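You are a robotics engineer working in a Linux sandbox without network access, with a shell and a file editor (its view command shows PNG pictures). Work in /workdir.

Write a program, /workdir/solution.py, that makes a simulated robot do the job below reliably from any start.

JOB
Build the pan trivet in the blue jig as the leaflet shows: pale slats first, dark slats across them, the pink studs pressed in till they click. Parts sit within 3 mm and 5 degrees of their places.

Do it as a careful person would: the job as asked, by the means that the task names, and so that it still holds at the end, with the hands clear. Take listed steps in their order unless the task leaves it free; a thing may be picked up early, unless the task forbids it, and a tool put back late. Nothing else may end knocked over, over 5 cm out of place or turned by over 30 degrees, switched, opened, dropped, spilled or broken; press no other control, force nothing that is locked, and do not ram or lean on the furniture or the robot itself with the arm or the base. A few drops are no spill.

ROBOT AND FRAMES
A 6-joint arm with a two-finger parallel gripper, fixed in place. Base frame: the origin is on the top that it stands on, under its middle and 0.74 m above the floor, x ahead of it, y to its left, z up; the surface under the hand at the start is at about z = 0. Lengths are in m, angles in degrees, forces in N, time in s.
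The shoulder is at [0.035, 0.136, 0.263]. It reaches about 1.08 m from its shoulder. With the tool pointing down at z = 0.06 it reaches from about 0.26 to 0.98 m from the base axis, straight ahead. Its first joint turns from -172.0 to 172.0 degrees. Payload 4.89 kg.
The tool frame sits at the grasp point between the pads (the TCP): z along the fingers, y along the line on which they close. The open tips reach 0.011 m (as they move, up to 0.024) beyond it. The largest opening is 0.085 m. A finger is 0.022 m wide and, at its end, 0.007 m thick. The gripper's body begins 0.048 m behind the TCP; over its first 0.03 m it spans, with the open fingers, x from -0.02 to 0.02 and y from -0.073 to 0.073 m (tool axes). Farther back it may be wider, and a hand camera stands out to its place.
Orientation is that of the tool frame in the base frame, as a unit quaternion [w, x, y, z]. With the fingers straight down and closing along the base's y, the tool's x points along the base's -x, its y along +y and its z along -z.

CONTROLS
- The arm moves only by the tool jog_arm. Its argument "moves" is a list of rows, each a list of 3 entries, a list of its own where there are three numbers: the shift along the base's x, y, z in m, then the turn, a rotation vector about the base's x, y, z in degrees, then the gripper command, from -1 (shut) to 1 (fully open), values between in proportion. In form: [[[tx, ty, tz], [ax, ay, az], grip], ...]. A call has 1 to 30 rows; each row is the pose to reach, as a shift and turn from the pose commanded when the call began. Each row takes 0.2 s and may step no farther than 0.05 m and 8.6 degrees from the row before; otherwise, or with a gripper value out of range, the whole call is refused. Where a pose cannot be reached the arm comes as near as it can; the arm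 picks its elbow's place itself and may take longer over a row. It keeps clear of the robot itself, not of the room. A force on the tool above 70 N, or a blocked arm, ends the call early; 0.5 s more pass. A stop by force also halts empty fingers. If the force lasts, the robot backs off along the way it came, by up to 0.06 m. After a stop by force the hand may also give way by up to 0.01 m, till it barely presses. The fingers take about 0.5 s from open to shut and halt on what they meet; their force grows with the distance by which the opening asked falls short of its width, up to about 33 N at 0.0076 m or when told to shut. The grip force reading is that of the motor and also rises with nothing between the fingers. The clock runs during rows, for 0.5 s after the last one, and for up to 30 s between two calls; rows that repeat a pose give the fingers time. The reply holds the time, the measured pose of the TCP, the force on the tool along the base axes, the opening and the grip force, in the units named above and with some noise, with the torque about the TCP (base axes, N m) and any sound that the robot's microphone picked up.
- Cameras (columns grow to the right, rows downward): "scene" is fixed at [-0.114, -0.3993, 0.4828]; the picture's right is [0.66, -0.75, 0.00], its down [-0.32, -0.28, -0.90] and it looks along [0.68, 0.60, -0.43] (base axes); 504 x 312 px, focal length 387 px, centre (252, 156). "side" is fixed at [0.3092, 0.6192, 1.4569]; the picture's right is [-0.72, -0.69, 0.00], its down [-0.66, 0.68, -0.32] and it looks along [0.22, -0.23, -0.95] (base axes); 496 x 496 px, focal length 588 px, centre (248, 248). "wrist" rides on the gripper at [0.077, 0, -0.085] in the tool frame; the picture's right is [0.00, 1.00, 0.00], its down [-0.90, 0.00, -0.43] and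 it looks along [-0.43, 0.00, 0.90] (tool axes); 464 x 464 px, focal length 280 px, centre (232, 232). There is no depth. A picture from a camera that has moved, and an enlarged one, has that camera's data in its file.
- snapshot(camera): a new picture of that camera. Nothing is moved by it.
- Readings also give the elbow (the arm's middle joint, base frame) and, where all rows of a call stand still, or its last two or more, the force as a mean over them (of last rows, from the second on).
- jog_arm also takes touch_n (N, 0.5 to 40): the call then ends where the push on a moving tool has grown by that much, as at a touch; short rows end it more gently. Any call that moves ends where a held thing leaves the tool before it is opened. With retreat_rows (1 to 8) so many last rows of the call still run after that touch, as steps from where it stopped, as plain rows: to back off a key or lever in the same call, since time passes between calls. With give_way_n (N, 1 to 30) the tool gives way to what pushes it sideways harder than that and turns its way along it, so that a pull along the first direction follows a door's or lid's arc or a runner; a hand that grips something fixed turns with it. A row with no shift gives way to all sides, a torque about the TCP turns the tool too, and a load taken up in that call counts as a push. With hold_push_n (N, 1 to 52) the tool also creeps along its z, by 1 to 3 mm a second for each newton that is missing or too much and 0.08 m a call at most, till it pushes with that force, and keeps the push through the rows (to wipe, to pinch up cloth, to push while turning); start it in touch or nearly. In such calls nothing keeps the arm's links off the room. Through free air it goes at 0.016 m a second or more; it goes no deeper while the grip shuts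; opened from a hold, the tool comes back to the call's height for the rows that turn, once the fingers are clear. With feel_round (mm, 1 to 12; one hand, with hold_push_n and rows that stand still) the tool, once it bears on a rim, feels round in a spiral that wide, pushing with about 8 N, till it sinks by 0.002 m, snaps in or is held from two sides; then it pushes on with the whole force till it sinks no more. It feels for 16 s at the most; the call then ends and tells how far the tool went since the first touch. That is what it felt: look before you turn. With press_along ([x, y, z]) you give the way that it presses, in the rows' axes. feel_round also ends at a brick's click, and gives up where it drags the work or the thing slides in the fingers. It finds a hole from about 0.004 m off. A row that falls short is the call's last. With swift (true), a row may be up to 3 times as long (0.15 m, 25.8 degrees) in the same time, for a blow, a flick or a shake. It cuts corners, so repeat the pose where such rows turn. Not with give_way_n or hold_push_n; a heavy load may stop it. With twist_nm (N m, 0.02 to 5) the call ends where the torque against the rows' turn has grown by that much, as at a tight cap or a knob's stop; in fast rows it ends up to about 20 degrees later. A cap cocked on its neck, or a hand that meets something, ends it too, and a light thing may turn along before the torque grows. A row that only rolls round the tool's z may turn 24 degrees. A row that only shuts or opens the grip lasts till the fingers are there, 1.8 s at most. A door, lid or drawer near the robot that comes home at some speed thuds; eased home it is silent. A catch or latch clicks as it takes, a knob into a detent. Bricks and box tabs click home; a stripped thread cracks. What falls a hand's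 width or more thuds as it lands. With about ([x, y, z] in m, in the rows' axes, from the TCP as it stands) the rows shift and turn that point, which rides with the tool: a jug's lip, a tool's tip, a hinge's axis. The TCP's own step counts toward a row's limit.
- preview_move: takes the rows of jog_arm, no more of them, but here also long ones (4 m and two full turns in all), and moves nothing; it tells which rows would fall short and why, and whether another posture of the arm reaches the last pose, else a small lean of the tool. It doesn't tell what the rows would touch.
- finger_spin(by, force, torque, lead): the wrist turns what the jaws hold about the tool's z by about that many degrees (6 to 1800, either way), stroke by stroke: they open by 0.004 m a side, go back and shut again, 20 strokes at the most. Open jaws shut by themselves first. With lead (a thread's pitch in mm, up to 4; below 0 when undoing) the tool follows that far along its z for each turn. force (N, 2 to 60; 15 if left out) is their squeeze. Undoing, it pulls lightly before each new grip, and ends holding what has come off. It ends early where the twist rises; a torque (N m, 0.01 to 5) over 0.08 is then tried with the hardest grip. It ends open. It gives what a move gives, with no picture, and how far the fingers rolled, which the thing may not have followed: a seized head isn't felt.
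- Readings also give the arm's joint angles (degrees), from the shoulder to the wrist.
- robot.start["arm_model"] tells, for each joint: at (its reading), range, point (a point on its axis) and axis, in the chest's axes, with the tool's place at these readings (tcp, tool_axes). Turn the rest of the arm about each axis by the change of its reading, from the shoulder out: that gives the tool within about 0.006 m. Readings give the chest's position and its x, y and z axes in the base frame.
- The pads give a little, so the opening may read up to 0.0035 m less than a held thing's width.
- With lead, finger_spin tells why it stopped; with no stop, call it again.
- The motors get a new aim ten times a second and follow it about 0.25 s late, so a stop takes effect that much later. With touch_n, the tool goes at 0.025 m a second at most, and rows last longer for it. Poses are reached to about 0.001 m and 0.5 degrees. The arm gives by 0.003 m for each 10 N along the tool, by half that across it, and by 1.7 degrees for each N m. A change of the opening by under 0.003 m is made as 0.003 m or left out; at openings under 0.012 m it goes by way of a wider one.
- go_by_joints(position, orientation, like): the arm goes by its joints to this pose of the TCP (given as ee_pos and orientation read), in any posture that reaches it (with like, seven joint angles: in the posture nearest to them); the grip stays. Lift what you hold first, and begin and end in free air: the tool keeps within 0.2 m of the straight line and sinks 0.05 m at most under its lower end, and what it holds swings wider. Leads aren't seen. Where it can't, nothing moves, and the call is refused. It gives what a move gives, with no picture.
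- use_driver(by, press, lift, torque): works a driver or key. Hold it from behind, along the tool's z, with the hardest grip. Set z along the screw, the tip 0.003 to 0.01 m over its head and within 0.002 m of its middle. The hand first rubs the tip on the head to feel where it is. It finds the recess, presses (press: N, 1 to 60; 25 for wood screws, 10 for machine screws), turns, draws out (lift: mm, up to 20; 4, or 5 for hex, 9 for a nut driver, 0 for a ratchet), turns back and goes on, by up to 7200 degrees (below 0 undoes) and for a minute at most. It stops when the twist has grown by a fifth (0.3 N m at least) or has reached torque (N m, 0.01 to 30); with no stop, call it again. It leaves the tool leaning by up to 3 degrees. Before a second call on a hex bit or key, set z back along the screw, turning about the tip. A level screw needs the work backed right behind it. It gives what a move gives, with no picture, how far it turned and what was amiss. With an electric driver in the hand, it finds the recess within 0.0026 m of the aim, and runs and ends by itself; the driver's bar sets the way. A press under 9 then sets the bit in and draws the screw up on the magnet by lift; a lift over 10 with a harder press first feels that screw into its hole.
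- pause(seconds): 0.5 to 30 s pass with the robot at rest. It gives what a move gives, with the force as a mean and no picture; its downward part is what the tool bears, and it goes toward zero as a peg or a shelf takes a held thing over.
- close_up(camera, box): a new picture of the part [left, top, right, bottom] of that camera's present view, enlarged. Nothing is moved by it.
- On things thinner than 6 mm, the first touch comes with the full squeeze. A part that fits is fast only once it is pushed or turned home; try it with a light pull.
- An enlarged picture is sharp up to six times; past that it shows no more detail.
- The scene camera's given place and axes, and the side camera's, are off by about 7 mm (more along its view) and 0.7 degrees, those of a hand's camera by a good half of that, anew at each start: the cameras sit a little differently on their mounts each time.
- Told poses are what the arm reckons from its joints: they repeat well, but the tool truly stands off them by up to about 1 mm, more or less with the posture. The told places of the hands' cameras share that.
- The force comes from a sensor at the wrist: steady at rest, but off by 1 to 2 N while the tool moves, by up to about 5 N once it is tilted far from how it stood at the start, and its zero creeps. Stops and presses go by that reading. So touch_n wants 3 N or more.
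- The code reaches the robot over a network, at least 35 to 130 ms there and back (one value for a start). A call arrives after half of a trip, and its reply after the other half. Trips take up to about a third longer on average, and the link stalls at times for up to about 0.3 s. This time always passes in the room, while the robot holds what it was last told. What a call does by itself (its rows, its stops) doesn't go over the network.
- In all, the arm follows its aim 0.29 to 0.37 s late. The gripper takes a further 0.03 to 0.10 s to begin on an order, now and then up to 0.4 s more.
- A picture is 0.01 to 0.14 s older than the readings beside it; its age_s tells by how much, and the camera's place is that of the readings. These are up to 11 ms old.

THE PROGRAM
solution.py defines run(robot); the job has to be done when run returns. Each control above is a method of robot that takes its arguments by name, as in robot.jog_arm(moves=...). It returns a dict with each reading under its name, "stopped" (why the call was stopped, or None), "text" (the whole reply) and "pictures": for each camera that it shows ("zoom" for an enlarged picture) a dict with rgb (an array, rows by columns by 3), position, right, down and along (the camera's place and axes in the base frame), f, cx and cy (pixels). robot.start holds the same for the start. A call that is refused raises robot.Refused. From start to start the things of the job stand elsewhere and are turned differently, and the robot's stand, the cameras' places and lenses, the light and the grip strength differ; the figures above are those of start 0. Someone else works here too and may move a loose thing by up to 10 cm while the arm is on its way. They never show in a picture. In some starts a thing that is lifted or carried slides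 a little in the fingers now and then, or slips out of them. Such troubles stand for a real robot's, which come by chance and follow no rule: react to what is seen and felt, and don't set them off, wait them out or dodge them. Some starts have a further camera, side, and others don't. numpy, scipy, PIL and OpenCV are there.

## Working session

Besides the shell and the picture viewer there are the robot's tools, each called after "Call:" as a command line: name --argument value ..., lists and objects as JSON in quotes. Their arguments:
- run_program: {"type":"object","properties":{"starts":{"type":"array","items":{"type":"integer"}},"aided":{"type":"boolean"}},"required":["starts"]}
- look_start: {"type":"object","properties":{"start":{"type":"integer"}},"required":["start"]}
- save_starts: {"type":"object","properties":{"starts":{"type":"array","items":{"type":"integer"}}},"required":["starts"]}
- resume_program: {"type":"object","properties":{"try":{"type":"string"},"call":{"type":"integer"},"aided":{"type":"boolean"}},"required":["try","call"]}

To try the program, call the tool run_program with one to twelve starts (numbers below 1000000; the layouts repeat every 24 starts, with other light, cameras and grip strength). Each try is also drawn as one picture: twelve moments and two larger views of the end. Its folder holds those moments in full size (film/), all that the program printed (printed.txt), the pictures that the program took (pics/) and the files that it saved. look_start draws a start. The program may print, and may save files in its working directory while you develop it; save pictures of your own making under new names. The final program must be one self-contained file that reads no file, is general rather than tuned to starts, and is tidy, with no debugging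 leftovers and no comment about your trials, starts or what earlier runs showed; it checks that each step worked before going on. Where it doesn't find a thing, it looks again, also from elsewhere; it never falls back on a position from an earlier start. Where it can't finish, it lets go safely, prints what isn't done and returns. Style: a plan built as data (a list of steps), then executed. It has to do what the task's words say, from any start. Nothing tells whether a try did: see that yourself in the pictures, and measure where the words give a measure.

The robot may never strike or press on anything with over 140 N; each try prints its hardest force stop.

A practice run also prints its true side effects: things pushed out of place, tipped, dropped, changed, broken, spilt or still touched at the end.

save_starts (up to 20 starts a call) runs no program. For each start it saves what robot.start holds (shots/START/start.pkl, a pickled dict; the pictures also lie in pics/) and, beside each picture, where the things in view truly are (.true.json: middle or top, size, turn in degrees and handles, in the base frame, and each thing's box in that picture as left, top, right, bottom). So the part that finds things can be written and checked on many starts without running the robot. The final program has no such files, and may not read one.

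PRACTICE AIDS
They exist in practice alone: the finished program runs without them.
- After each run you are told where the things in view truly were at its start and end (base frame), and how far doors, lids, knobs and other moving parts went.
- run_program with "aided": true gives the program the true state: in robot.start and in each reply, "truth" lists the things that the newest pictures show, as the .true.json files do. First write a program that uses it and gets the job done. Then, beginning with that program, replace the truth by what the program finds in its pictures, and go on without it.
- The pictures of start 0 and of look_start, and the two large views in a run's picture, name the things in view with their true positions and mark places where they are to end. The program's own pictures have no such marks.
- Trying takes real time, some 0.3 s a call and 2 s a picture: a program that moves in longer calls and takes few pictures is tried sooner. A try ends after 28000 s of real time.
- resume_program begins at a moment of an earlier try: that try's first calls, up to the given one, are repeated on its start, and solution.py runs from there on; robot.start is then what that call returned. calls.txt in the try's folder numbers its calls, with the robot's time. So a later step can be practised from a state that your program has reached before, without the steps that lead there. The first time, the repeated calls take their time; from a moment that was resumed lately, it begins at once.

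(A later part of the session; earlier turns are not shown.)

```bash
cd /workdir && wc -l dev/src/*.py && cat runs/020_start4/trace.txt | tail -80
```

```text
  148 dev/src/a_geom.py
  182 dev/src/b_arm.py
  105 dev/src/c_parts.py
  432 dev/src/d_vision.py
   91 dev/src/e_grasp.py
  561 dev/src/f_job.py
   62 dev/src/g_plan.py
 1581 total
STEP find the jig t0 real0 call 0
STEP map the table t3 real5 call 3
STEP find the loose parts t52 real49 call 31
    parts [2, 3, 4, 5, 6] pa130(-383,29,11)1 pa210(-174,53,11)1 pa130(-225,11,11)1 pa210(-268,85,11)1 da130(346,25,11)1 da210(409,-40,11)1 da130(153,87,11)1 da210(236,58,11)1 da210(284,71,11)1 pa210(-458,100,22)0 pi0(-285,-122,7)0 pi0(-111,163,7)0 pi0(332,-163,7)0 pi0(260,-101,17)0 pi0(142,-157,7)0 pi0(-343,173,7)0
STEP lay the long pale slat at (0, 0) t52 real69 call 31
    choose pale open 30 lean 0/0 camup 0.0 tip [-20.   0.  -3.] t0.5
    track 15 take<fetch<lay_slat pale 210 d [-0.2 -0.5  0.1  0.   0.  -0.1] q0.99 at [-173.3   52.4   11.5]
    choose pale open 30 lean 0/0 camup 0.0 tip [-20.   0.  -3.] t0.4
    t72 take<fetch<lay_slat err [-0.3 -0.7 -0.9] F [0.  0.  0.5] w30.4  
    t73 grip<take<fetch err [-0.1  0.   0.1] F [0.4 0.  0. ] w16.1  
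    track 16 look_in_hand<insert<lay_slat pale 210 d [-0.1 -0.5  1.1 -0.2 -0.1  0.2] q1.00 at [ 0.3  0.7 61. ]
    t84 insert<lay_slat<carry_out err [0.8 0.  3.5] F [ 0.1 -0.5  0.8] w16.1 stopped in row 16: the force on the tool changed by as much as was ask 
    t85 grip<let_go<lay_slat err [ 0.  -0.1  0. ] F [ 0.1 -0.1  0.4] w25.1  
    t93 touch_top<lay_slat<carry_out err [0.5 0.  8.1] F [ 0.1 -0.4  1.1] w0.0 stopped in row 17: the force on the tool changed by as much as was ask 
STEP lay the long pale slat at (0, 40) t95 real103 call 47
    choose pale open 30 lean 0/0 camup 0.0 tip [-20.   0.  -3.] t0.3
    track 17 take<fetch<lay_slat pale 210 d [ 0.5 -1.1  0.1  0.1 -0.  -0.1] q0.83 at [-267.2   85.1   11.1]
    choose pale open 30 lean 0/0 camup 0.0 tip [-20.   0.  -3.] t0.3
    t103 take<fetch<lay_slat err [-0.  -1.2 -0.3] F [-0.1 -0.3  0.3] w30.1  
    t104 grip<take<fetch err [0.  0.  0.1] F [-0.1 -0.3  0.5] w16.1  
    track 18 look_in_hand<insert<lay_slat pale 210 d [ 0.   1.1  1.6  0.2 -0.2  0.1] q0.98 at [ 0.5 41.6 61.9]
    t115 insert<lay_slat<carry_out err [-0.   0.1  3.5] F [-0.3  0.1  1.2] w16.1 stopped in row 16: the force on the tool changed by as much as was ask 
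    t116 grip<let_go<lay_slat err [-0.1  0.   0. ] F [-0.2 -0.2  0.6] w25.1  
    t124 touch_top<lay_slat<carry_out err [-0.2 -0.1  8. ] F [ 0.1 -1.   0.9] w0.0 stopped in row 17: the force on the tool changed by as much as was ask 
STEP lay the long pale slat at (0, -40) t126 real135 call 63
    examined 20 ('pale', 210) [-456.6   99.7   10.9    0.    -0.1  101.4] z [ 0. -0.  1.] True True
    choose pale open 30 lean 0/0 camup 0.0 tip [-20.   0.  -3.] t0.2
    track 21 take<fetch<lay_slat pale 210 d [ 0.5 -0.5  0.1  0.1 -0.  -0. ] q0.83 at [-456.2  100.2   11. ]
    choose pale open 30 lean 0/0 camup 0.0 tip [-20.   0.  -3.] t0.5
    t143 take<fetch<lay_slat err [0.3 0.5 0.3] F [-0.2 -0.4  0.4] w30.4  
    t145 grip<take<fetch err [-0.1  0.   0.2] F [ 0.2 -0.4  0.2] w16.1  
    track 22 look_in_hand<insert<lay_slat pale 210 d [-0.  -0.2  1.5 -0.   0.   0.4] q1.00 at [  0.3 -39.9  60.9]
    t156 insert<lay_slat<carry_out err [ 0.5 -0.2  3.5] F [-0.3 -0.1  3.2] w16.1 stopped in row 16: the force on the tool changed by as much as was ask 
    t157 grip<let_go<lay_slat err [0. 0. 0.] F [ 0.  -0.2  0.7] w25.1  
    t165 touch_top<lay_slat<carry_out err [0.2 0.  8.2] F [ 0.4 -0.6  1.9] w0.0 stopped in row 17: the force on the tool changed by as much as was ask 
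STEP lay the short pale slat at (0, 80) t167 real176 call 83
    choose pale open 30 lean 10/10 camup 0.2 tip [20.   0.  -1.1] t0.3
    track 23 take<fetch<lay_slat pale 130 d [-0.  -0.7  0.2 -0.  -0.1  0.1] q0.97 at [-224.8   10.5   11. ]
    choose pale open 30 lean 10/10 camup 0.2 tip [20.   0.  -1.1] t0.3
    t175 take<fetch<lay_slat err [ 0.2 -0.1  0.1] F [ 0.  -1.2  0.5] w30.1  
    t177 grip<take<fetch err [0. 0. 0.] F [ 0.  -1.3  0. ] w16.1  
    t180 travel<insert<lay_slat err [-28.  167.8  20.2] F [-0.5 -0.9 -0.2] w0.0 stopped in row 6: the held thing left the tool; the commanded pose is  
    TRAVEL the part slipped out of the fingers goal [ 364.6 -423.6   82.3 -122.3 -121.8  -11.4] is [ 336.6 -255.8  102.5  -51.2 -167.4    1.2] ang 56.7 q [-70.9  27.2 113.7 131.2  86.3  18.9] time_s: 180.0 | ee_pos: [0.3366, -0.2558, 0.1025] | orientation: [-0.043, 0.292, 0.955, -0.007] | force: [-0.5, -0.9, -0.2] | ft_torque: [0.1, -0.04, 0.0] | gripper_width: 0.0 | grip_force: 29.8 | joint angles: [-60.9, 8.9, 0.0, 139.6, 145.4, 93.9, -26.8] | elbow: [0.098, -0.0541, 0.6829] | joints allow a turn about the tool's z of: [200.0, -140.0] | chest position: [-0.0001, 0.0001, 0.2629] | chest axes: [[1.0, 0.0001, 0.0], [-0.0001, 1.0, 0.0], [0.0, 0.0, 1.0]] | stopped in row 6: the held thing left the tool; the commanded pose is now the measured one
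TROUBLE the part slipped out of the fingers call 90
STEP find the loose parts t180 real186 call 90
    parts [24, 25, 26, 27, 28] pa130(-383,29,11)1 da130(346,25,11)1 da210(409,-40,11)1 da130(153,87,11)1 da210(236,58,11)1 da210(284,71,11)1 pa130(-180,21,11)1 pi0(-285,-123,7)0 pi0(-111,163,7)0 pi0(142,-156,7)0 pi0(332,-163,7)0 pi0(-343,173,7)0 pi0(260,-100,17)0
STEP lay the short pale slat at (0, 80) t199 real203 call 101
    choose pale open 30 lean 0/0 camup 0.0 tip [20.  0. -3.] t0.3
    track 29 take<fetch<lay_slat pale 130 d [ 0.4 -0.4 -0.  -0.2 -0.  -0.1] q0.51 at [-179.6   20.8   11.2]
TROUBLE the part is not where it was call 103
STEP find the loose parts t206 real209 call 103
    parts [30, 31, 32, 33, 34] pa130(-383,29,11)1 da130(346,25,11)1 da210(409,-40,11)1 da130(153,87,11)1 da210(236,58,11)1 da210(284,71,11)1 pa130(-180,21,11)1 pi0(-285,-123,7)0 pi0(-343,173,7)0 pi0(332,-163,7)0 pi0(142,-157,7)0 pi0(-111,162,7)0 pi0(260,-100,17)0
STEP lay the short pale slat at (0, 80) t226 real225 call 115
    choose pale open 30 lean 0/0 camup 0.0 tip [20.  0. -3.] t0.3
    track 35 take<fetch<lay_slat pale 130 d [ 0.2 -0.8 -0.  -0.1 -0.  -0. ] q0.52 at [-179.6   20.7   11.1]
TROUBLE the part is not where it was call 117
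STEP find the loose parts t233 real229 call 117
    parts [36, 37, 38, 39, 40] pa130(-383,29,11)1 da130(346,25,11)1 da210(409,-40,11)1 da130(153,87,11)1 da210(236,58,11)1 da210(284,71,11)1 pa130(-180,21,11)1 pi0(-111,162,7)0 pi0(142,-156,7)0 pi0(-285,-123,7)0 pi0(-343,172,7)0 pi0(333,-162,7)0 pi0(260,-101,17)0
STEP lay the short pale slat at (0, 80) t254 real246 call 129
    choose pale open 30 lean 0/0 camup 0.0 tip [20.  0. -3.] t0.3
    track 41 take<fetch<lay_slat pale 130 d [ 0.3 -0.7 -0.  -0.2 -0.   0. ] q0.50 at [-179.4   20.8   11.2]
TROUBLE the part is not where it was call 131
STEP find the loose parts t261 real251 call 131
    parts [42, 43, 44, 45, 46] pa130(-383,29,11)1 da130(346,25,11)1 da210(409,-40,11)1 da130(153,87,11)1 da210(236,58,11)1 da210(284,71,11)1 pa130(-180,21,11)1 pi0(-285,-123,7)0 pi0(141,-157,7)0 pi0(-343,173,7)0 pi0(-111,162,7)0 pi0(332,-163,7)0 pi0(260,-100,17)0
STEP lay the short pale slat at (0, 80) t281 real269 call 143
    choose pale open 30 lean 0/0 camup 0.0 tip [20.  0. -3.] t0.3
    track 47 take<fetch<lay_slat pale 130 d [ 0.2 -0.8 -0.  -0.2  0.  -0.1] q0.50 at [-179.5   20.6   11.1]
TROUBLE the part is not where it was call 145
STEP find the loose parts t288 real273 call 145
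    parts [48, 49, 50, 51, 52] pa130(-383,29,11)1 da130(346,25,11)1 da210(409,-40,11)1 da130(153,87,11)1 da210(236,58,11)1 da210(284,71,11)1 pa130(-180,21,11)1 pi0(142,-157,7)0 pi0(-343,173,7)0 pi0(-285,-122,7)0 pi0(332,-163,7)0 pi0(260,-101,17)0 pi0(-111,162,7)0
STEP lay the short pale slat at (0, 80) t308 real292 call 157
    choose pale open 30 lean 0/0 camup 0.0 tip [20.  0. -3.] t0.3
    track 53 take<fetch<lay_slat pale 130 d [ 0.  -0.3 -0.  -0.3  0.  -0.1] q0.50 at [-179.8   20.5   11.2]
TROUBLE the part is not where it was call 159
STEP find the loose parts t316 real297 call 159
    parts [54, 55, 56, 57, 58] pa130(-383,29,11)1 da130(346,25,11)1 da210(409,-40,11)1 da130(153,87,11)1 da210(236,58,11)1 da210(284,71,11)1 pa130(-180,21,11)1 pi0(142,-157,7)0 pi0(-343,173,7)0 pi0(332,-163,7)0 pi0(-111,162,7)0 pi0(-285,-123,7)0 pi0(260,-100,17)0
END t340 real317 mount [-2.5 -2.2 -6.1  0.2 -0.5 -0. ]
```

```bash
cd /workdir && cat dev/src/f_job.py
```

```text
# ---------------------------------------------------------------- the job

TABLE = Boxes.of((-2000, 2000, -2000, 2000, -100, 0))
LOW_AIR = Boxes.of((-2000, 2000, -2000, 2000, -100, SLAT_HEIGHT))

# In the jig's frame, whose y points away from the robot.
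WALLS = Boxes.of((-1000, 1000, 420, 600, 0, 1500), (-1000, -820, -500, 500, 0, 1500), (820, 1000, -500, 500, 0, 1500))
WORK_AREA = (680, 360)
SURVEY = [(x, -20, 450) for x in (-420, -210, 0, 210, 420)]
WIDER_SURVEY = [(x, y, 330) for x, y in ((-560, 60), (-330, -200), (0, -240), (330, -200), (560, -60), (420, 170),
                                          (0, 60), (-380, 170))]
CALIBRATION = ((0, -30, 130, 90, 0), (70, -60, 70, 45, 0), (0, 0, 130, 0, 0), (-40, -30, 100, 0, -25),
               (0, -30, 80, 270, 0), (0, 0, 130, 180, 0), (-70, -60, 70, 135, 0), (0, -40, 110, 90, 25))


@dataclass(frozen=True)
class Seat:
    """A part's place in the trivet, in the jig's frame."""
    colour: str
    size: int
    x: int
    y: int

    @property
    def kind(self):
        return self.colour, self.size

    def pose(self, jig):
        if self.colour == "pink":
            return jig @ shift(self.x, self.y, TRIVET_TOP)
        return jig @ shift(self.x, self.y, TRIVET_TOP - SLAT_HEIGHT / 2) @ turn("z", 90.0 * (self.colour == "dark"))

    def __str__(self):
        name = "stud" if self.colour == "pink" else f"{'long' if self.size == LONG else 'short'} {self.colour} slat"
        return f"{name} at ({self.x}, {self.y})"


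@dataclass(frozen=True)
class Entry:
    """How a part goes in. Heights over its seat (mm): where it is free, below which it has entered,
    and the lowest that it is taken to; then the rows' step (mm) and the push (N) that ends them."""
    free: float
    entered: float
    lowest: float
    step: float
    force: float


ENTRIES = {"pale": Entry(27, 3.5, -2, 2, 10), "dark": Entry(27, 9, -2, 2, 10), "pink": Entry(12, 5.4, 2.5, 1, 7)}


def lies_in(part, home, above):
    """Whether a part lies the right way in the seat at this pose, or at most so many millimetres over it."""
    off = inv(home) @ part.pose
    x, y, z = off[:3, 3] / MM
    aligned = off[2, 2] > 0.96 and (part.is_stud or abs(off[1, 0]) < 0.06)
    return aligned and np.hypot(x, y) < 3 and -3 < z < above


class Job:
    """What is known of the table, and the things that the robot can do there."""

    def __init__(self, robot, seats):
        self.robot, self.arm, self.eye = robot, Arm(robot), Eye()
        self.lens, self.seats, self.jig = robot.start["pictures"]["wrist"], seats, None
        self.room, self.tall = TABLE, STAND
        self.loose, self.built, self.done = [], {}, set()
        self.held = self.grasp = None
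        self.views, self.failed = [], []

    def parts(self, without=None):
        return [part for part in self.loose + list(self.built.values()) if part is not without]

    def obstacles(self, without=None):
        return self.room + boxes_of(self.parts(without))

    def lacking(self):
        """How many parts of each kind are needed but not known of."""
        return Counter(seat.kind for seat in self.seats) - Counter(part.kind for part in self.parts())

    # ---- moving

    def travel(self, goal):
        """Takes the hand, with what it holds, to a pose by a free way."""
        arm = self.arm
        tool = hand_boxes(arm.width if self.held else max(arm.width, arm.opening))
        if self.held:
            tool = tool + self.held.body().at(inv(self.grasp))
        way = route(arm.pose, goal, tool, self.obstacles() + LOW_AIR, len(self.failed))
        if way is None:
            self.failed.append(goal)
            raise Trouble("there is no free way for the arm")
        legs = [line(a, b, 0.03 if self.held else 0.04) for a, b in zip([arm.pose, *way], way)]
        stopped = arm.follow(np.concatenate(legs))
        self.check_hold()
        if not stopped and distance(arm.pose, goal) > 2 * MM:
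            stopped = arm.straight(goal)
        if stopped or distance(arm.pose, goal) > 4 * MM or angle(arm.pose, goal) > 2.5:
            self.failed.append(goal)
            raise Trouble(stopped or "the arm fell short")

    def check_hold(self):
        if self.held and self.arm.width < 5:
            self.held = None
            raise Trouble("the part slipped out of the fingers")

    def shunned(self, poses):
        """A cost for tool poses like those that went wrong before."""
        return sum(4.0 * ((distance(poses, bad) < 0.07) & (angle(poses, bad) < 12)) for bad in self.failed)

    # ---- looking

    def picture(self, point=None, width=None):
        """A new view from where the hand is; with a point, an enlargement so many millimetres wide round it."""
        if point is None:
            shot = self.robot.snapshot(camera="wrist")["pictures"]["wrist"]
        else:
            lens = self.lens
            x, y, z = place(inv(self.arm.pose @ self.eye.mount), point)
            half = int(np.clip(width * MM / 2 * lens["f"] / z, 40, 200))
            middle = np.array([x, y]) / z * lens["f"] + [lens["cx"], lens["cy"]]
            u, v = np.clip(middle, half, np.array(lens["rgb"].shape[1::-1]) - half).astype(int).tolist()
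            shot = self.robot.close_up(camera="wrist", box=[u - half, v - half, u + half, v + half])["pictures"]["zoom"]
        view = View(self.eye, shot, self.arm.pose[:3, 3], self.arm.width)
        return view if self.held else view.screen(self.tall)

    def go_and_see(self, point, range_, facing=None, way=-UP):
        """Brings the camera so many millimetres from a point, looking as nearly along `way` as it can.

        With `facing`, the picture's upright lies along that heading or against it."""
        spins = np.arange(0, 360, 15.0) if facing is None else facing + np.array([-15, 0, 15, 165, 180, 195])
        spin, roll, pitch, nearer = grid(spins, (-25, -12, 0, 12, 25), np.arange(-50, 31, 10), (1, 0.8))
        axes = turn("z", spin) @ turn("x", roll) @ turn("y", pitch) @ DOWN
        rays = axes[:, :3, :3] @ unit(np.array([-0.18, 0.0, 1.0]))
        eyes = point - rays * (range_ * nearer * MM)[:, None]
        poses = moved(axes, eyes - axes[:, :3, :3] @ CAMERA[:3, 3])
        gaps = clearance(poses, hand_boxes(self.arm.opening), self.obstacles() + LOW_AIR)
        cost = 25 * (1 - rays @ way) + 5 * (1 - nearer) + effort(self.arm.pose, poses) + self.shunned(poses)
        if facing is not None:
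            cost += 2 * np.abs(np.sin(np.radians(spin - facing)))
        around = point + np.array([[1, 0, 0], [-1, 0, 0], [0, 1, 0], [0, -1, 0]]) * 0.012
        for i in sorted(np.nonzero(gaps > 0.018)[0], key=cost.__getitem__):
            if not hidden(around, eyes[i], self.tall).any():
                self.travel(poses[i])
                return True
        return False

    def spot_jig(self, views, chart):
        """Takes the jig to be where the blue plate shows on the chart, if it does."""
        self.eye.tint = table_tint(views)
        for _, pose, _ in chart.rectangles(views, "blue", [PLATE], 0.6)[:1]:
            self.jig = pose if pose[:2, 1] @ (pose[:2, 3] - SHOULDER[:2]) > 0 else pose @ turn("z", 180.0)

    def find_jig(self):
        """Looks round from above till the blue plate shows."""
        arm, start = self.arm, self.robot.start
        views = [View(self.eye, start["pictures"]["wrist"], start["ee_pos"], FULL_OPENING).screen(STAND)]
        bearing = np.degrees(np.arctan2(start["ee_pos"][1], start["ee_pos"][0]))
        arm.rise(max(380 - arm.pose[2, 3] / MM, 0), 0.04)
        for swing in (0, 25, -25, 50, -50):
            arm.straight(turn("z", bearing + swing) @ shift(500, 0, 420) @ turn("y", 15.0) @ DOWN)
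            views.append(self.picture())
            self.spot_jig(views, Chart(np.eye(4), (1000, 1000), 5, PLATE[2]))
            if self.jig is not None:
                self.room = TABLE + (WALLS + Boxes.of((-400, 400, 170, 420, 0, 280))).at(self.jig)
                return
        raise Trouble("the jig is not in sight")

    def overview(self, spots):
        """Pictures from high over these spots (x, y, range) of the jig's frame."""
        self.arm.opening = FULL_OPENING
        ends = [length(place(self.jig, np.array(spot) * MM) - self.arm.pose[:3, 3]) for spot in (spots[0], spots[-1])]
        views = []
        for x, y, range_ in spots if ends[0] < ends[1] else spots[::-1]:
            if self.go_and_see(place(self.jig, np.array([x, y, 0]) * MM), range_, heading(self.jig)):
                views.append(self.picture())
        if not views:
            raise Trouble("the table cannot be seen from above")
        return views

    def map_room(self):
        """Finds what stands fixed on the table, and measures the camera's mount on the jig."""
        views = self.overview(SURVEY)
        self.spot_jig(views, Chart(self.jig, (300, 300), 3, PLATE[2]))
        foot = find_leaflet(views, self.jig)
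        if foot is None:
            views += self.overview(WIDER_SURVEY)
            foot = find_leaflet(views, self.jig)
        leaflet = Boxes.of((-350, 350, 200, 420, 0, 280)).at(self.jig) if foot is None else leaflet_boxes(foot)
        self.tall = STAND + leaflet.grown(3)
        self.room = TABLE + (WALLS + jig_boxes()).at(self.jig) + leaflet.grown(8)
        close = [min(views, key=lambda view: length((view.camera - self.jig)[:2, 3]))]
        for x, y, z, spin, lean in CALIBRATION:
            poses = self.jig @ shift(x, y, z) @ turn("z", spin + np.array([0.0, 15, -15])) @ turn("y", lean) @ DOWN
            for pose in poses[clearance(poses, hand_boxes(FULL_OPENING), self.room + LOW_AIR) > 0.018][:1]:
                self.travel(pose)
                close.append(self.picture())
        jig, misfit = calibrate(self.eye, close, self.jig)
        if misfit > 0.6 or len(close) < 6:
            raise Trouble("the jig's edges do not fit the pictures")
        self.jig, self.views = jig, [view.screen(self.tall) for view in views]
        blue = Chart(jig, WORK_AREA, 3, RACK[2]).rectangles(views, "blue", [PLATE, RACK], 0.65)
        racks = [block(RACK).at(fit_rack(self.eye, views, pose)) for size, pose, _ in blue if size == RACK]
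        self.room = sum(racks, TABLE + (WALLS + jig_boxes()).at(jig) + leaflet.grown(8))

    def list_parts(self, views):
        """Lists the loose parts that these views show: those that still lie as they did, then the others."""
        self.loose = [part for part in self.loose if part.sure and not part.is_stud
                      and track(views, part, np.array(RESTING) / 3, (2,), self.parts(part))[1] > 0.7]
        guesses = []
        for height in SLAT_LEVELS:
            kinds = [kind for kind in self.lacking() if kind[0] != "pink"]
            found = find_slats(views, Chart(self.jig, WORK_AREA, 2, height), kinds, self.parts(), 0.4)
            if height == SLAT_LEVELS[0]:
                likely = [slat for score, slat in found if score > 0.6]
                for slat in likely:
                    settle_slat(views, slat, self.parts() + [other for other in likely if other is not slat])
                self.loose += [slat for slat in likely if slat.sure]
            guesses += [(score, slat) for score, slat in found if not slat.sure]
        for _, slat in sorted(guesses, key=lambda guess: -guess[0]):
            apart = all(length((slat.pose - other.pose)[:2, 3]) > 0.03 for other in self.loose if not other.sure)
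            if apart and slat.kind in self.lacking():
                self.loose.append(slat)
        self.loose += find_studs(views, self.jig, WORK_AREA, self.parts())

    def survey(self):
        """With an empty hand, finds a loose part for each seat that is still empty, looking further if need be."""
        self.empty_hand()
        views, self.views = self.views or self.overview(SURVEY), []
        self.list_parts(views)
        if self.lacking():
            self.list_parts(views + self.overview(WIDER_SURVEY))

    def examine_slat(self, slat):
        """Finds how a slat lies, from both its sides; tells whether it was found."""
        middle, across = slat.pose[:3, 3], unit(np.cross(UP, slat.pose[:3, 0]))
        self.arm.opening = FULL_OPENING
        views = [self.picture() for side in (-0.45, 0.45) if self.go_and_see(middle, 280, way=unit(side * across - UP))]
        if views:
            slat.pose, share = locate_slat(views, slat, self.parts(slat))
            slat.sure = share > 0.5
        return slat.sure

    def examine_stud(self, stud):
        """Finds how a stud lies, from above and, unless it plainly lies on the table, also from the side."""
        middle, others, views, share = stud.pose[:3, 3], self.parts(stud), [], 0.0
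        for side in (0, 0.9):
            if self.go_and_see(middle, 190, way=unit(side * unit(np.cross(UP, middle)) - UP)):
                views.append(self.picture(middle, 75))
                pose, share = locate_stud(views, stud, others)
                if share > 0.5:
                    stud.pose = pose
                    settle_stud(views, stud, others)
                if stud.sure and abs(stud.pose[2, 2]) < 0.1 and stud.pose[2, 3] < (HEAD_RADIUS + 2) * MM:
                    break
        return share > 0.5

    # ---- taking and putting

    def choose(self, part, grasps, goals, goal_costs, above):
        """The best way to take a part and bring it to one of the goals, or None.

        The hand needs room at the goal from `above` millimetres over it."""
        around, others = self.obstacles(), self.obstacles(without=part)
        starts, start_costs = stances(part)
        tools, costs = (starts[:, None] @ grasps.poses).reshape(-1, 4, 4), (start_costs[:, None] + grasps.costs).ravel()
        which = np.tile(np.arange(len(grasps.costs)), len(starts))
        usable = np.nonzero((lean_of(tools) < 66) & (lean_of(goals[:, None] @ grasps.poses).min(0) < 66)[which])[0]
        usable = usable[hand_boxes(15).at(tools[usable]).gap(others) > 0.6 * MM]
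        if not len(usable):
            return None
        tools, costs, which = tools[usable], costs[usable], which[usable]
        openings, taking = (30, 23), []
        for opening in openings:
            hand = hand_boxes(opening)
            gaps = np.where(hand.at(tools).gap(part.boxes()) > 2 * MM, clearance(tools, hand, others), -1)
            for poses in (tools @ shift(z=-15), tools @ WAY_IN, moved(tools, WAY_UP)):
                good = np.nonzero(gaps > 0)[0]
                gaps[good] = np.minimum(gaps[good], clearance(poses[good], hand, around) + MM)
            taking.append(crowding(gaps) + (openings[0] - opening) / 5)
        costs = costs + np.min(taking, axis=0) + effort(self.arm.pose, tools) + self.shunned(tools)
        best, least = None, np.inf
        for i in np.argsort(costs)[:60]:
            if costs[i] < least:
                grasp = grasps.poses[which[i]]
                putting = self.cost_at(goals @ grasp, others, above) + goal_costs + effort(tools[i], goals @ grasp)
                if costs[i] + putting.min() < least:
                    least = costs[i] + putting.min()
                    best = Pick(tools[i], openings[np.argmin([t[i] for t in taking])], grasp, goals[putting.argmin()])
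        return best

    def cost_at(self, tools, obstacles, above):
        """The cost of letting go with the tool at these poses."""
        stages = (moved(tools, above * MM * UP), moved(tools, 0.04 * UP), moved(tools, above * MM * UP) @ WAY_IN)
        return crowding(np.min([clearance(poses, hand_boxes(25), obstacles) for poses in stages], axis=0)) + self.shunned(tools)

    def take(self, part, grasps, goals, goal_costs, above):
        """Grips a part so that it can go to one of the goals, and returns that goal; None if there is no way.

        The grasp is chosen again after a last look from the way in."""
        arm = self.arm
        for looks in range(4):
            pick = self.choose(part, grasps(part), goals, goal_costs, above)
            if pick is None:
                return None
            arm.opening = pick.opening
            if looks and distance(arm.pose, pick.tool @ WAY_IN) < 0.015 and angle(arm.pose, pick.tool) < 12:
                break
            self.travel(pick.tool @ WAY_IN)
            view = self.picture(part.pose[:3, 3], 60) if part.is_stud else self.picture()
            pose, share = track([view], part, RESTING if part.sure else ANYHOW, (14, 7, 4, 2 + 2 * part.is_stud), self.parts(part))
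            if share < 0.55:
                part.sure = False
                raise Trouble("the part is not where it was")
            part.pose = pose
        else:
            raise Trouble("the part does not stay where it is seen")
        if not arm.straight(pick.tool @ shift(z=-35)):
            arm.straight(pick.tool, 0.004, touch_n=5)
        grasp, arrived = pick.grasp @ inv(pick.tool) @ arm.pose, distance(arm.pose, pick.tool) < 2.5 * MM
        if arrived:
            arm.grip(0)
        if not (arrived and 6 < arm.width < 25):
            self.failed.append(pick.tool)
            part.sure = False
            arm.grip(pick.opening)
            arm.straight(pick.tool @ WAY_IN, 0.02)
            raise Trouble("the fingers did not close on the part" if arrived else "the fingers met something")
        self.loose.remove(part)
        self.held, self.grasp = part, grasp
        arm.follow(np.concatenate([moved(pick.tool, WAY_UP)[None], line(moved(pick.tool, WAY_UP), pick.tool @ WAY_IN, 0.015)]))
        self.check_hold()
        return pick.goal

    def look_in_hand(self):
        """Measures how the held part sits between the fingers.

        The pads hide a stud's width, so its distance along the line of sight is taken to be as it was."""
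        part = self.held
        view = self.picture((self.arm.pose @ inv(self.grasp))[:3, 3], 45) if part.is_stud else self.picture()
        part.pose = view.tool @ inv(self.grasp)
        doubt, reaches, axes = IN_HAND, (30, 15, 6, 3, 2), view.tool
        if part.is_stud:
            doubt, reaches, axes = PINCHED, (40, 20, 13), view.tool @ turn("y", -36.0)
        pose, share = track([view], part, doubt, reaches, self.parts(), axes[:3, :3])
        if share < 0.5:
            raise Trouble("the part in the hand does not look as it should")
        self.grasp = inv(pose) @ view.tool

    def let_go(self):
        """Opens the fingers where the held part is and draws them back; returns the part."""
        arm, part, self.held = self.arm, self.held, None
        part.pose = arm.pose @ inv(self.grasp)
        arm.grip(arm.width + 9)
        arm.straight(arm.aimed() @ WAY_IN, 0.02)
        return part

    def free_spots(self, part, standing=False):
        """Poses in which a part may be left on a bare piece of the table, with a cost for each.

        A stud lies on its side or stands on its pin. A slat lies as in the trivet or stands on an end."""
        x, y, spin = grid(np.arange(-400, 401, 40), np.arange(-220, 61, 40), np.arange(0, 360, 30))
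        if part.is_stud:
            rest = shift(z=PIN_LENGTH) if standing else shift(z=HEAD_RADIUS) @ turn("y", -90.0)
        else:
            rest = shift(z=part.size / 2) @ turn("y", -90.0) if standing else shift(z=SLAT_HEIGHT / 2)
        spots = self.jig @ shift(x, y) @ turn("z", spin) @ rest
        things = self.obstacles(without=part) + STAND.grown(110)
        gaps = part.body().at(spots).gap(Boxes(things.frames[1:], things.halves[1:]), cap=0.07)
        costs = 8 * distance(spots, part.pose) + 6 * distance(spots, self.jig) - 80 * (gaps - 0.07)
        good = sorted(np.nonzero(gaps > 0.02)[0], key=costs.__getitem__)
        return spots[good], costs[good]

    def put_down(self, goal, measure):
        """Leaves the held part on the table, if asked after a look at how it sits in the hand."""
        arm = self.arm
        self.travel(moved(goal @ self.grasp, 0.04 * UP))
        if measure:
            self.look_in_hand()
        arm.straight(moved(goal @ self.grasp, 0.012 * UP), 0.02)
        arm.straight(moved(goal @ self.grasp, -2 * MM * UP), 0.0015, touch_n=3)
        self.check_hold()
        part = self.let_go()
        part.sure = measure
        self.loose.append(part)

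    def restage(self, part):
        """Moves a part to a bare spot, lying so that it can be taken from there for its seat.

        A slat that is not the right way up is stood on its end: then any of its sides can be gripped.
        A stud that stands on its head is let go a little over the table, which leaves room for the fingers."""
        standing = not part.is_stud and part.pose[2, 2] < 0.7
        spots, costs = self.free_spots(part, standing)
        grasps, others = fitting_grasps(part.at(spots[0])), self.obstacles(without=part)
        wanted = grasps.poses[np.abs(lean_of(spots[:1] @ grasps.poses) - 45 * (standing or part.is_stud)) < 12]
        handy = [i for i, spot in enumerate(spots[:200])
                 if (clearance(spot @ wanted, hand_boxes(30), others) > MM).mean() > 0.4][:60]
        goals = moved(spots[handy], 8 * MM * UP * (part.is_stud and part.pose[2, 2] < -0.5))
        goal = self.take(part, carrying_grasps, goals, costs[handy], 2) if handy else None
        if goal is not None:
            self.put_down(goal, measure=not part.is_stud)
        return goal is not None

    def empty_hand(self):
        """Lifts the hand clear of the table, and puts down what it holds."""
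        arm = self.arm
        if arm.pose[2, 3] < 0.1:
            arm.rise(30)
        if self.held and arm.width < 5:
            self.held = None
        if self.held:
            self.held.pose = arm.pose @ inv(self.grasp)
            options = [self.free_spots(self.held, standing) for standing in (False, True)]
            spots, costs = (np.concatenate([option[k][:300] for option in options]) for k in (0, 1))
            tools = spots @ self.grasp
            costs = costs + self.cost_at(tools, self.obstacles(), 2) + effort(arm.pose, tools) + lean_of(tools) / 10
            if not np.isfinite(costs).any():
                raise Trouble("there is no spot to put the part down")
            self.put_down(spots[costs.argmin()], measure=False)

    def fetch(self, seat, goals, above):
        """Takes the handiest loose part for a seat and returns the one of the goals that it is to go to.

        If the part turns out to lie in the seat already, it stays there and None is returned."""
        parts = [part for part in self.loose if part.kind == seat.kind]

        def bother(part):
            failures = sum(distance(part.pose, bad) < 0.03 for bad in self.failed)
            return distance(part.pose, goals[0]) - 5 * part.pose[2, 3] + 0.2 * failures

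        for part in sorted(parts, key=bother):
            for _ in range(3):
                if not (part.sure or (self.examine_stud if part.is_stud else self.examine_slat)(part)):
                    self.failed.append(part.pose)
                    raise Trouble("the part is not where it was")
                if lies_in(part, goals[0], above + 2):
                    self.loose.remove(part)
                    self.built[seat] = part
                    return None
                goal = self.take(part, fitting_grasps, goals, 0.0, above)
                if goal is not None:
                    return goal
                if not self.restage(part):
                    break
        raise Trouble("no part for it can be taken" if parts else "no part for it is in sight")

    # ---- building

    def stand_over(self, top):
        """Brings the shut fingers, pointing down, over a level top; returns their pose for touching it."""
        self.arm.opening = 0
        tools = top @ turn("z", np.arange(0, 360, 90.0)) @ FINGERS_BACK
        tool = tools[(effort(self.arm.pose, tools) + self.cost_at(tools, self.obstacles(), 25)).argmin()]
        self.travel(moved(tool, 0.03 * UP))
        return tool

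    def touch_top(self, tool, force):
        """Comes down till the fingertips press with this force; returns how far above the pose they stop (mm)."""
        self.arm.straight(moved(tool, 0.013 * UP), 0.02)
        self.arm.straight(moved(tool, -0.008 * UP), 0.0012, touch_n=force)
        return (self.arm.pose[2, 3] - tool[2, 3]) / MM

    def insert(self, goal, entry):
        """Lowers the held part into its seat. Where it catches on the rim, it feels round for the way in."""
        arm = self.arm

        def entered():
            self.check_hold()
            return (arm.pose[2, 3] - tool[2, 3]) / MM < entry.entered

        self.travel(moved(goal @ self.grasp, (entry.free + 10) * MM * UP))
        for spiral in (2, 3, 5):
            self.look_in_hand()
            tool = goal @ self.grasp
            arm.straight(moved(tool, entry.free * MM * UP), 0.01)
            self.check_hold()
            arm.straight(moved(tool, entry.lowest * MM * UP), entry.step * MM, touch_n=entry.force)
            if not entered():
                arm.follow(arm.aimed()[None], hold_push_n=9, feel_round=spiral, press_along=(-UP).tolist())
            if entered():
                return
            arm.rise(entry.free + 5, 0.01)
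        raise Trouble("the part does not find its way into the seat")

    def lay_slat(self, seat):
        """Puts a slat into its seat, presses it down, and feels that it lies at the trivet's height."""
        home, dark = seat.pose(self.jig), seat.colour == "dark"
        if seat not in self.built:
            goal = self.fetch(seat, home @ turn("z", np.array([0.0, 180.0])), 11 if dark else 0)
            if goal is not None:
                self.insert(goal, ENTRIES[seat.colour])
                self.built[seat] = self.let_go()
        slat = self.built[seat]
        slat.pose = home
        height = self.touch_top(self.stand_over(home @ shift(0 if dark else PITCH / 2, 0, SLAT_HEIGHT / 2)), 15)
        self.arm.rise(45)
        if abs(height) > 2.2:
            self.unbuild(seat)
            raise Trouble(f"the slat's top is {height:.1f} mm off the trivet's height")

    def unbuild(self, seat):
        """Counts the part in a seat as loose again."""
        part = self.built.pop(seat)
        part.sure = False
        self.loose.append(part)
        self.done.discard(seat)

    def press_in_stud(self, seat):
        """Sets a stud into its hole and presses it till it clicks."""
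        arm, hole, clicks = self.arm, seat.pose(self.jig), self.arm.clicks
        if seat not in self.built:
            goal = self.fetch(seat, hole @ turn("z", np.arange(0, 360, 15.0)), 7)
            if goal is not None:
                self.insert(goal, ENTRIES[seat.colour])
                self.built[seat] = self.let_go()
        stud = self.built[seat]
        stud.pose = hole
        tool = self.stand_over(hole @ shift(z=HEAD_HEIGHT))
        view = self.picture(hole[:3, 3], 50)
        pose, share = track([view], stud.at(moved(hole, MM * UP)), (2, 2, 2, 5, 5, 5), (30, 14, 7, 5), self.parts(stud))
        if share < 0.6 or not lies_in(stud.at(pose), hole, 7):
            self.unbuild(seat)
            raise Trouble("the stud does not stand in its hole")
        self.touch_top(tool, 4)
        rest, pushed = arm.reply["force"][2], 0
        while arm.clicks == clicks and arm.reply["force"][2] - rest < 52 and pushed < 27:
            arm.rise(-3, 0.0015)
            pushed += 3
        arm.rise(45 + pushed)
        if arm.clicks == clicks:
            raise Trouble("no click was heard")

    def inspect(self):
        """Looks at the trivet from above and makes sure that each part lies in its place."""
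        self.arm.opening = FULL_OPENING
        views = [self.picture() for facing in (0, 90) if self.go_and_see(self.jig[:3, 3], 290, heading(self.jig) + facing)]
        amiss = []
        for seat, part in self.built.items():
            home = seat.pose(self.jig)
            pose, share = track(views, part.at(home), np.array(RESTING) / 3, (4, 2, 2), self.parts(part))
            if share > 0.4 and lies_in(part.at(pose), home, 2):
                part.pose = pose
            else:
                amiss.append(seat)
        for seat in amiss:
            self.unbuild(seat)
        if amiss:
            raise Trouble("not in place: " + ", ".join(map(str, amiss)))

    def withdraw(self):
        """Leaves the hand empty and well above the work. What cannot be put aside is set down where it is."""
        arm = self.arm
        try:
            self.empty_hand()
        except Trouble:
            if self.held:
                arm.straight(moved(arm.aimed(), -arm.pose[2, 3] * UP), 0.004, touch_n=4)
                self.let_go()
        arm.rise(max(120 - arm.pose[2, 3] / MM, 0))
```

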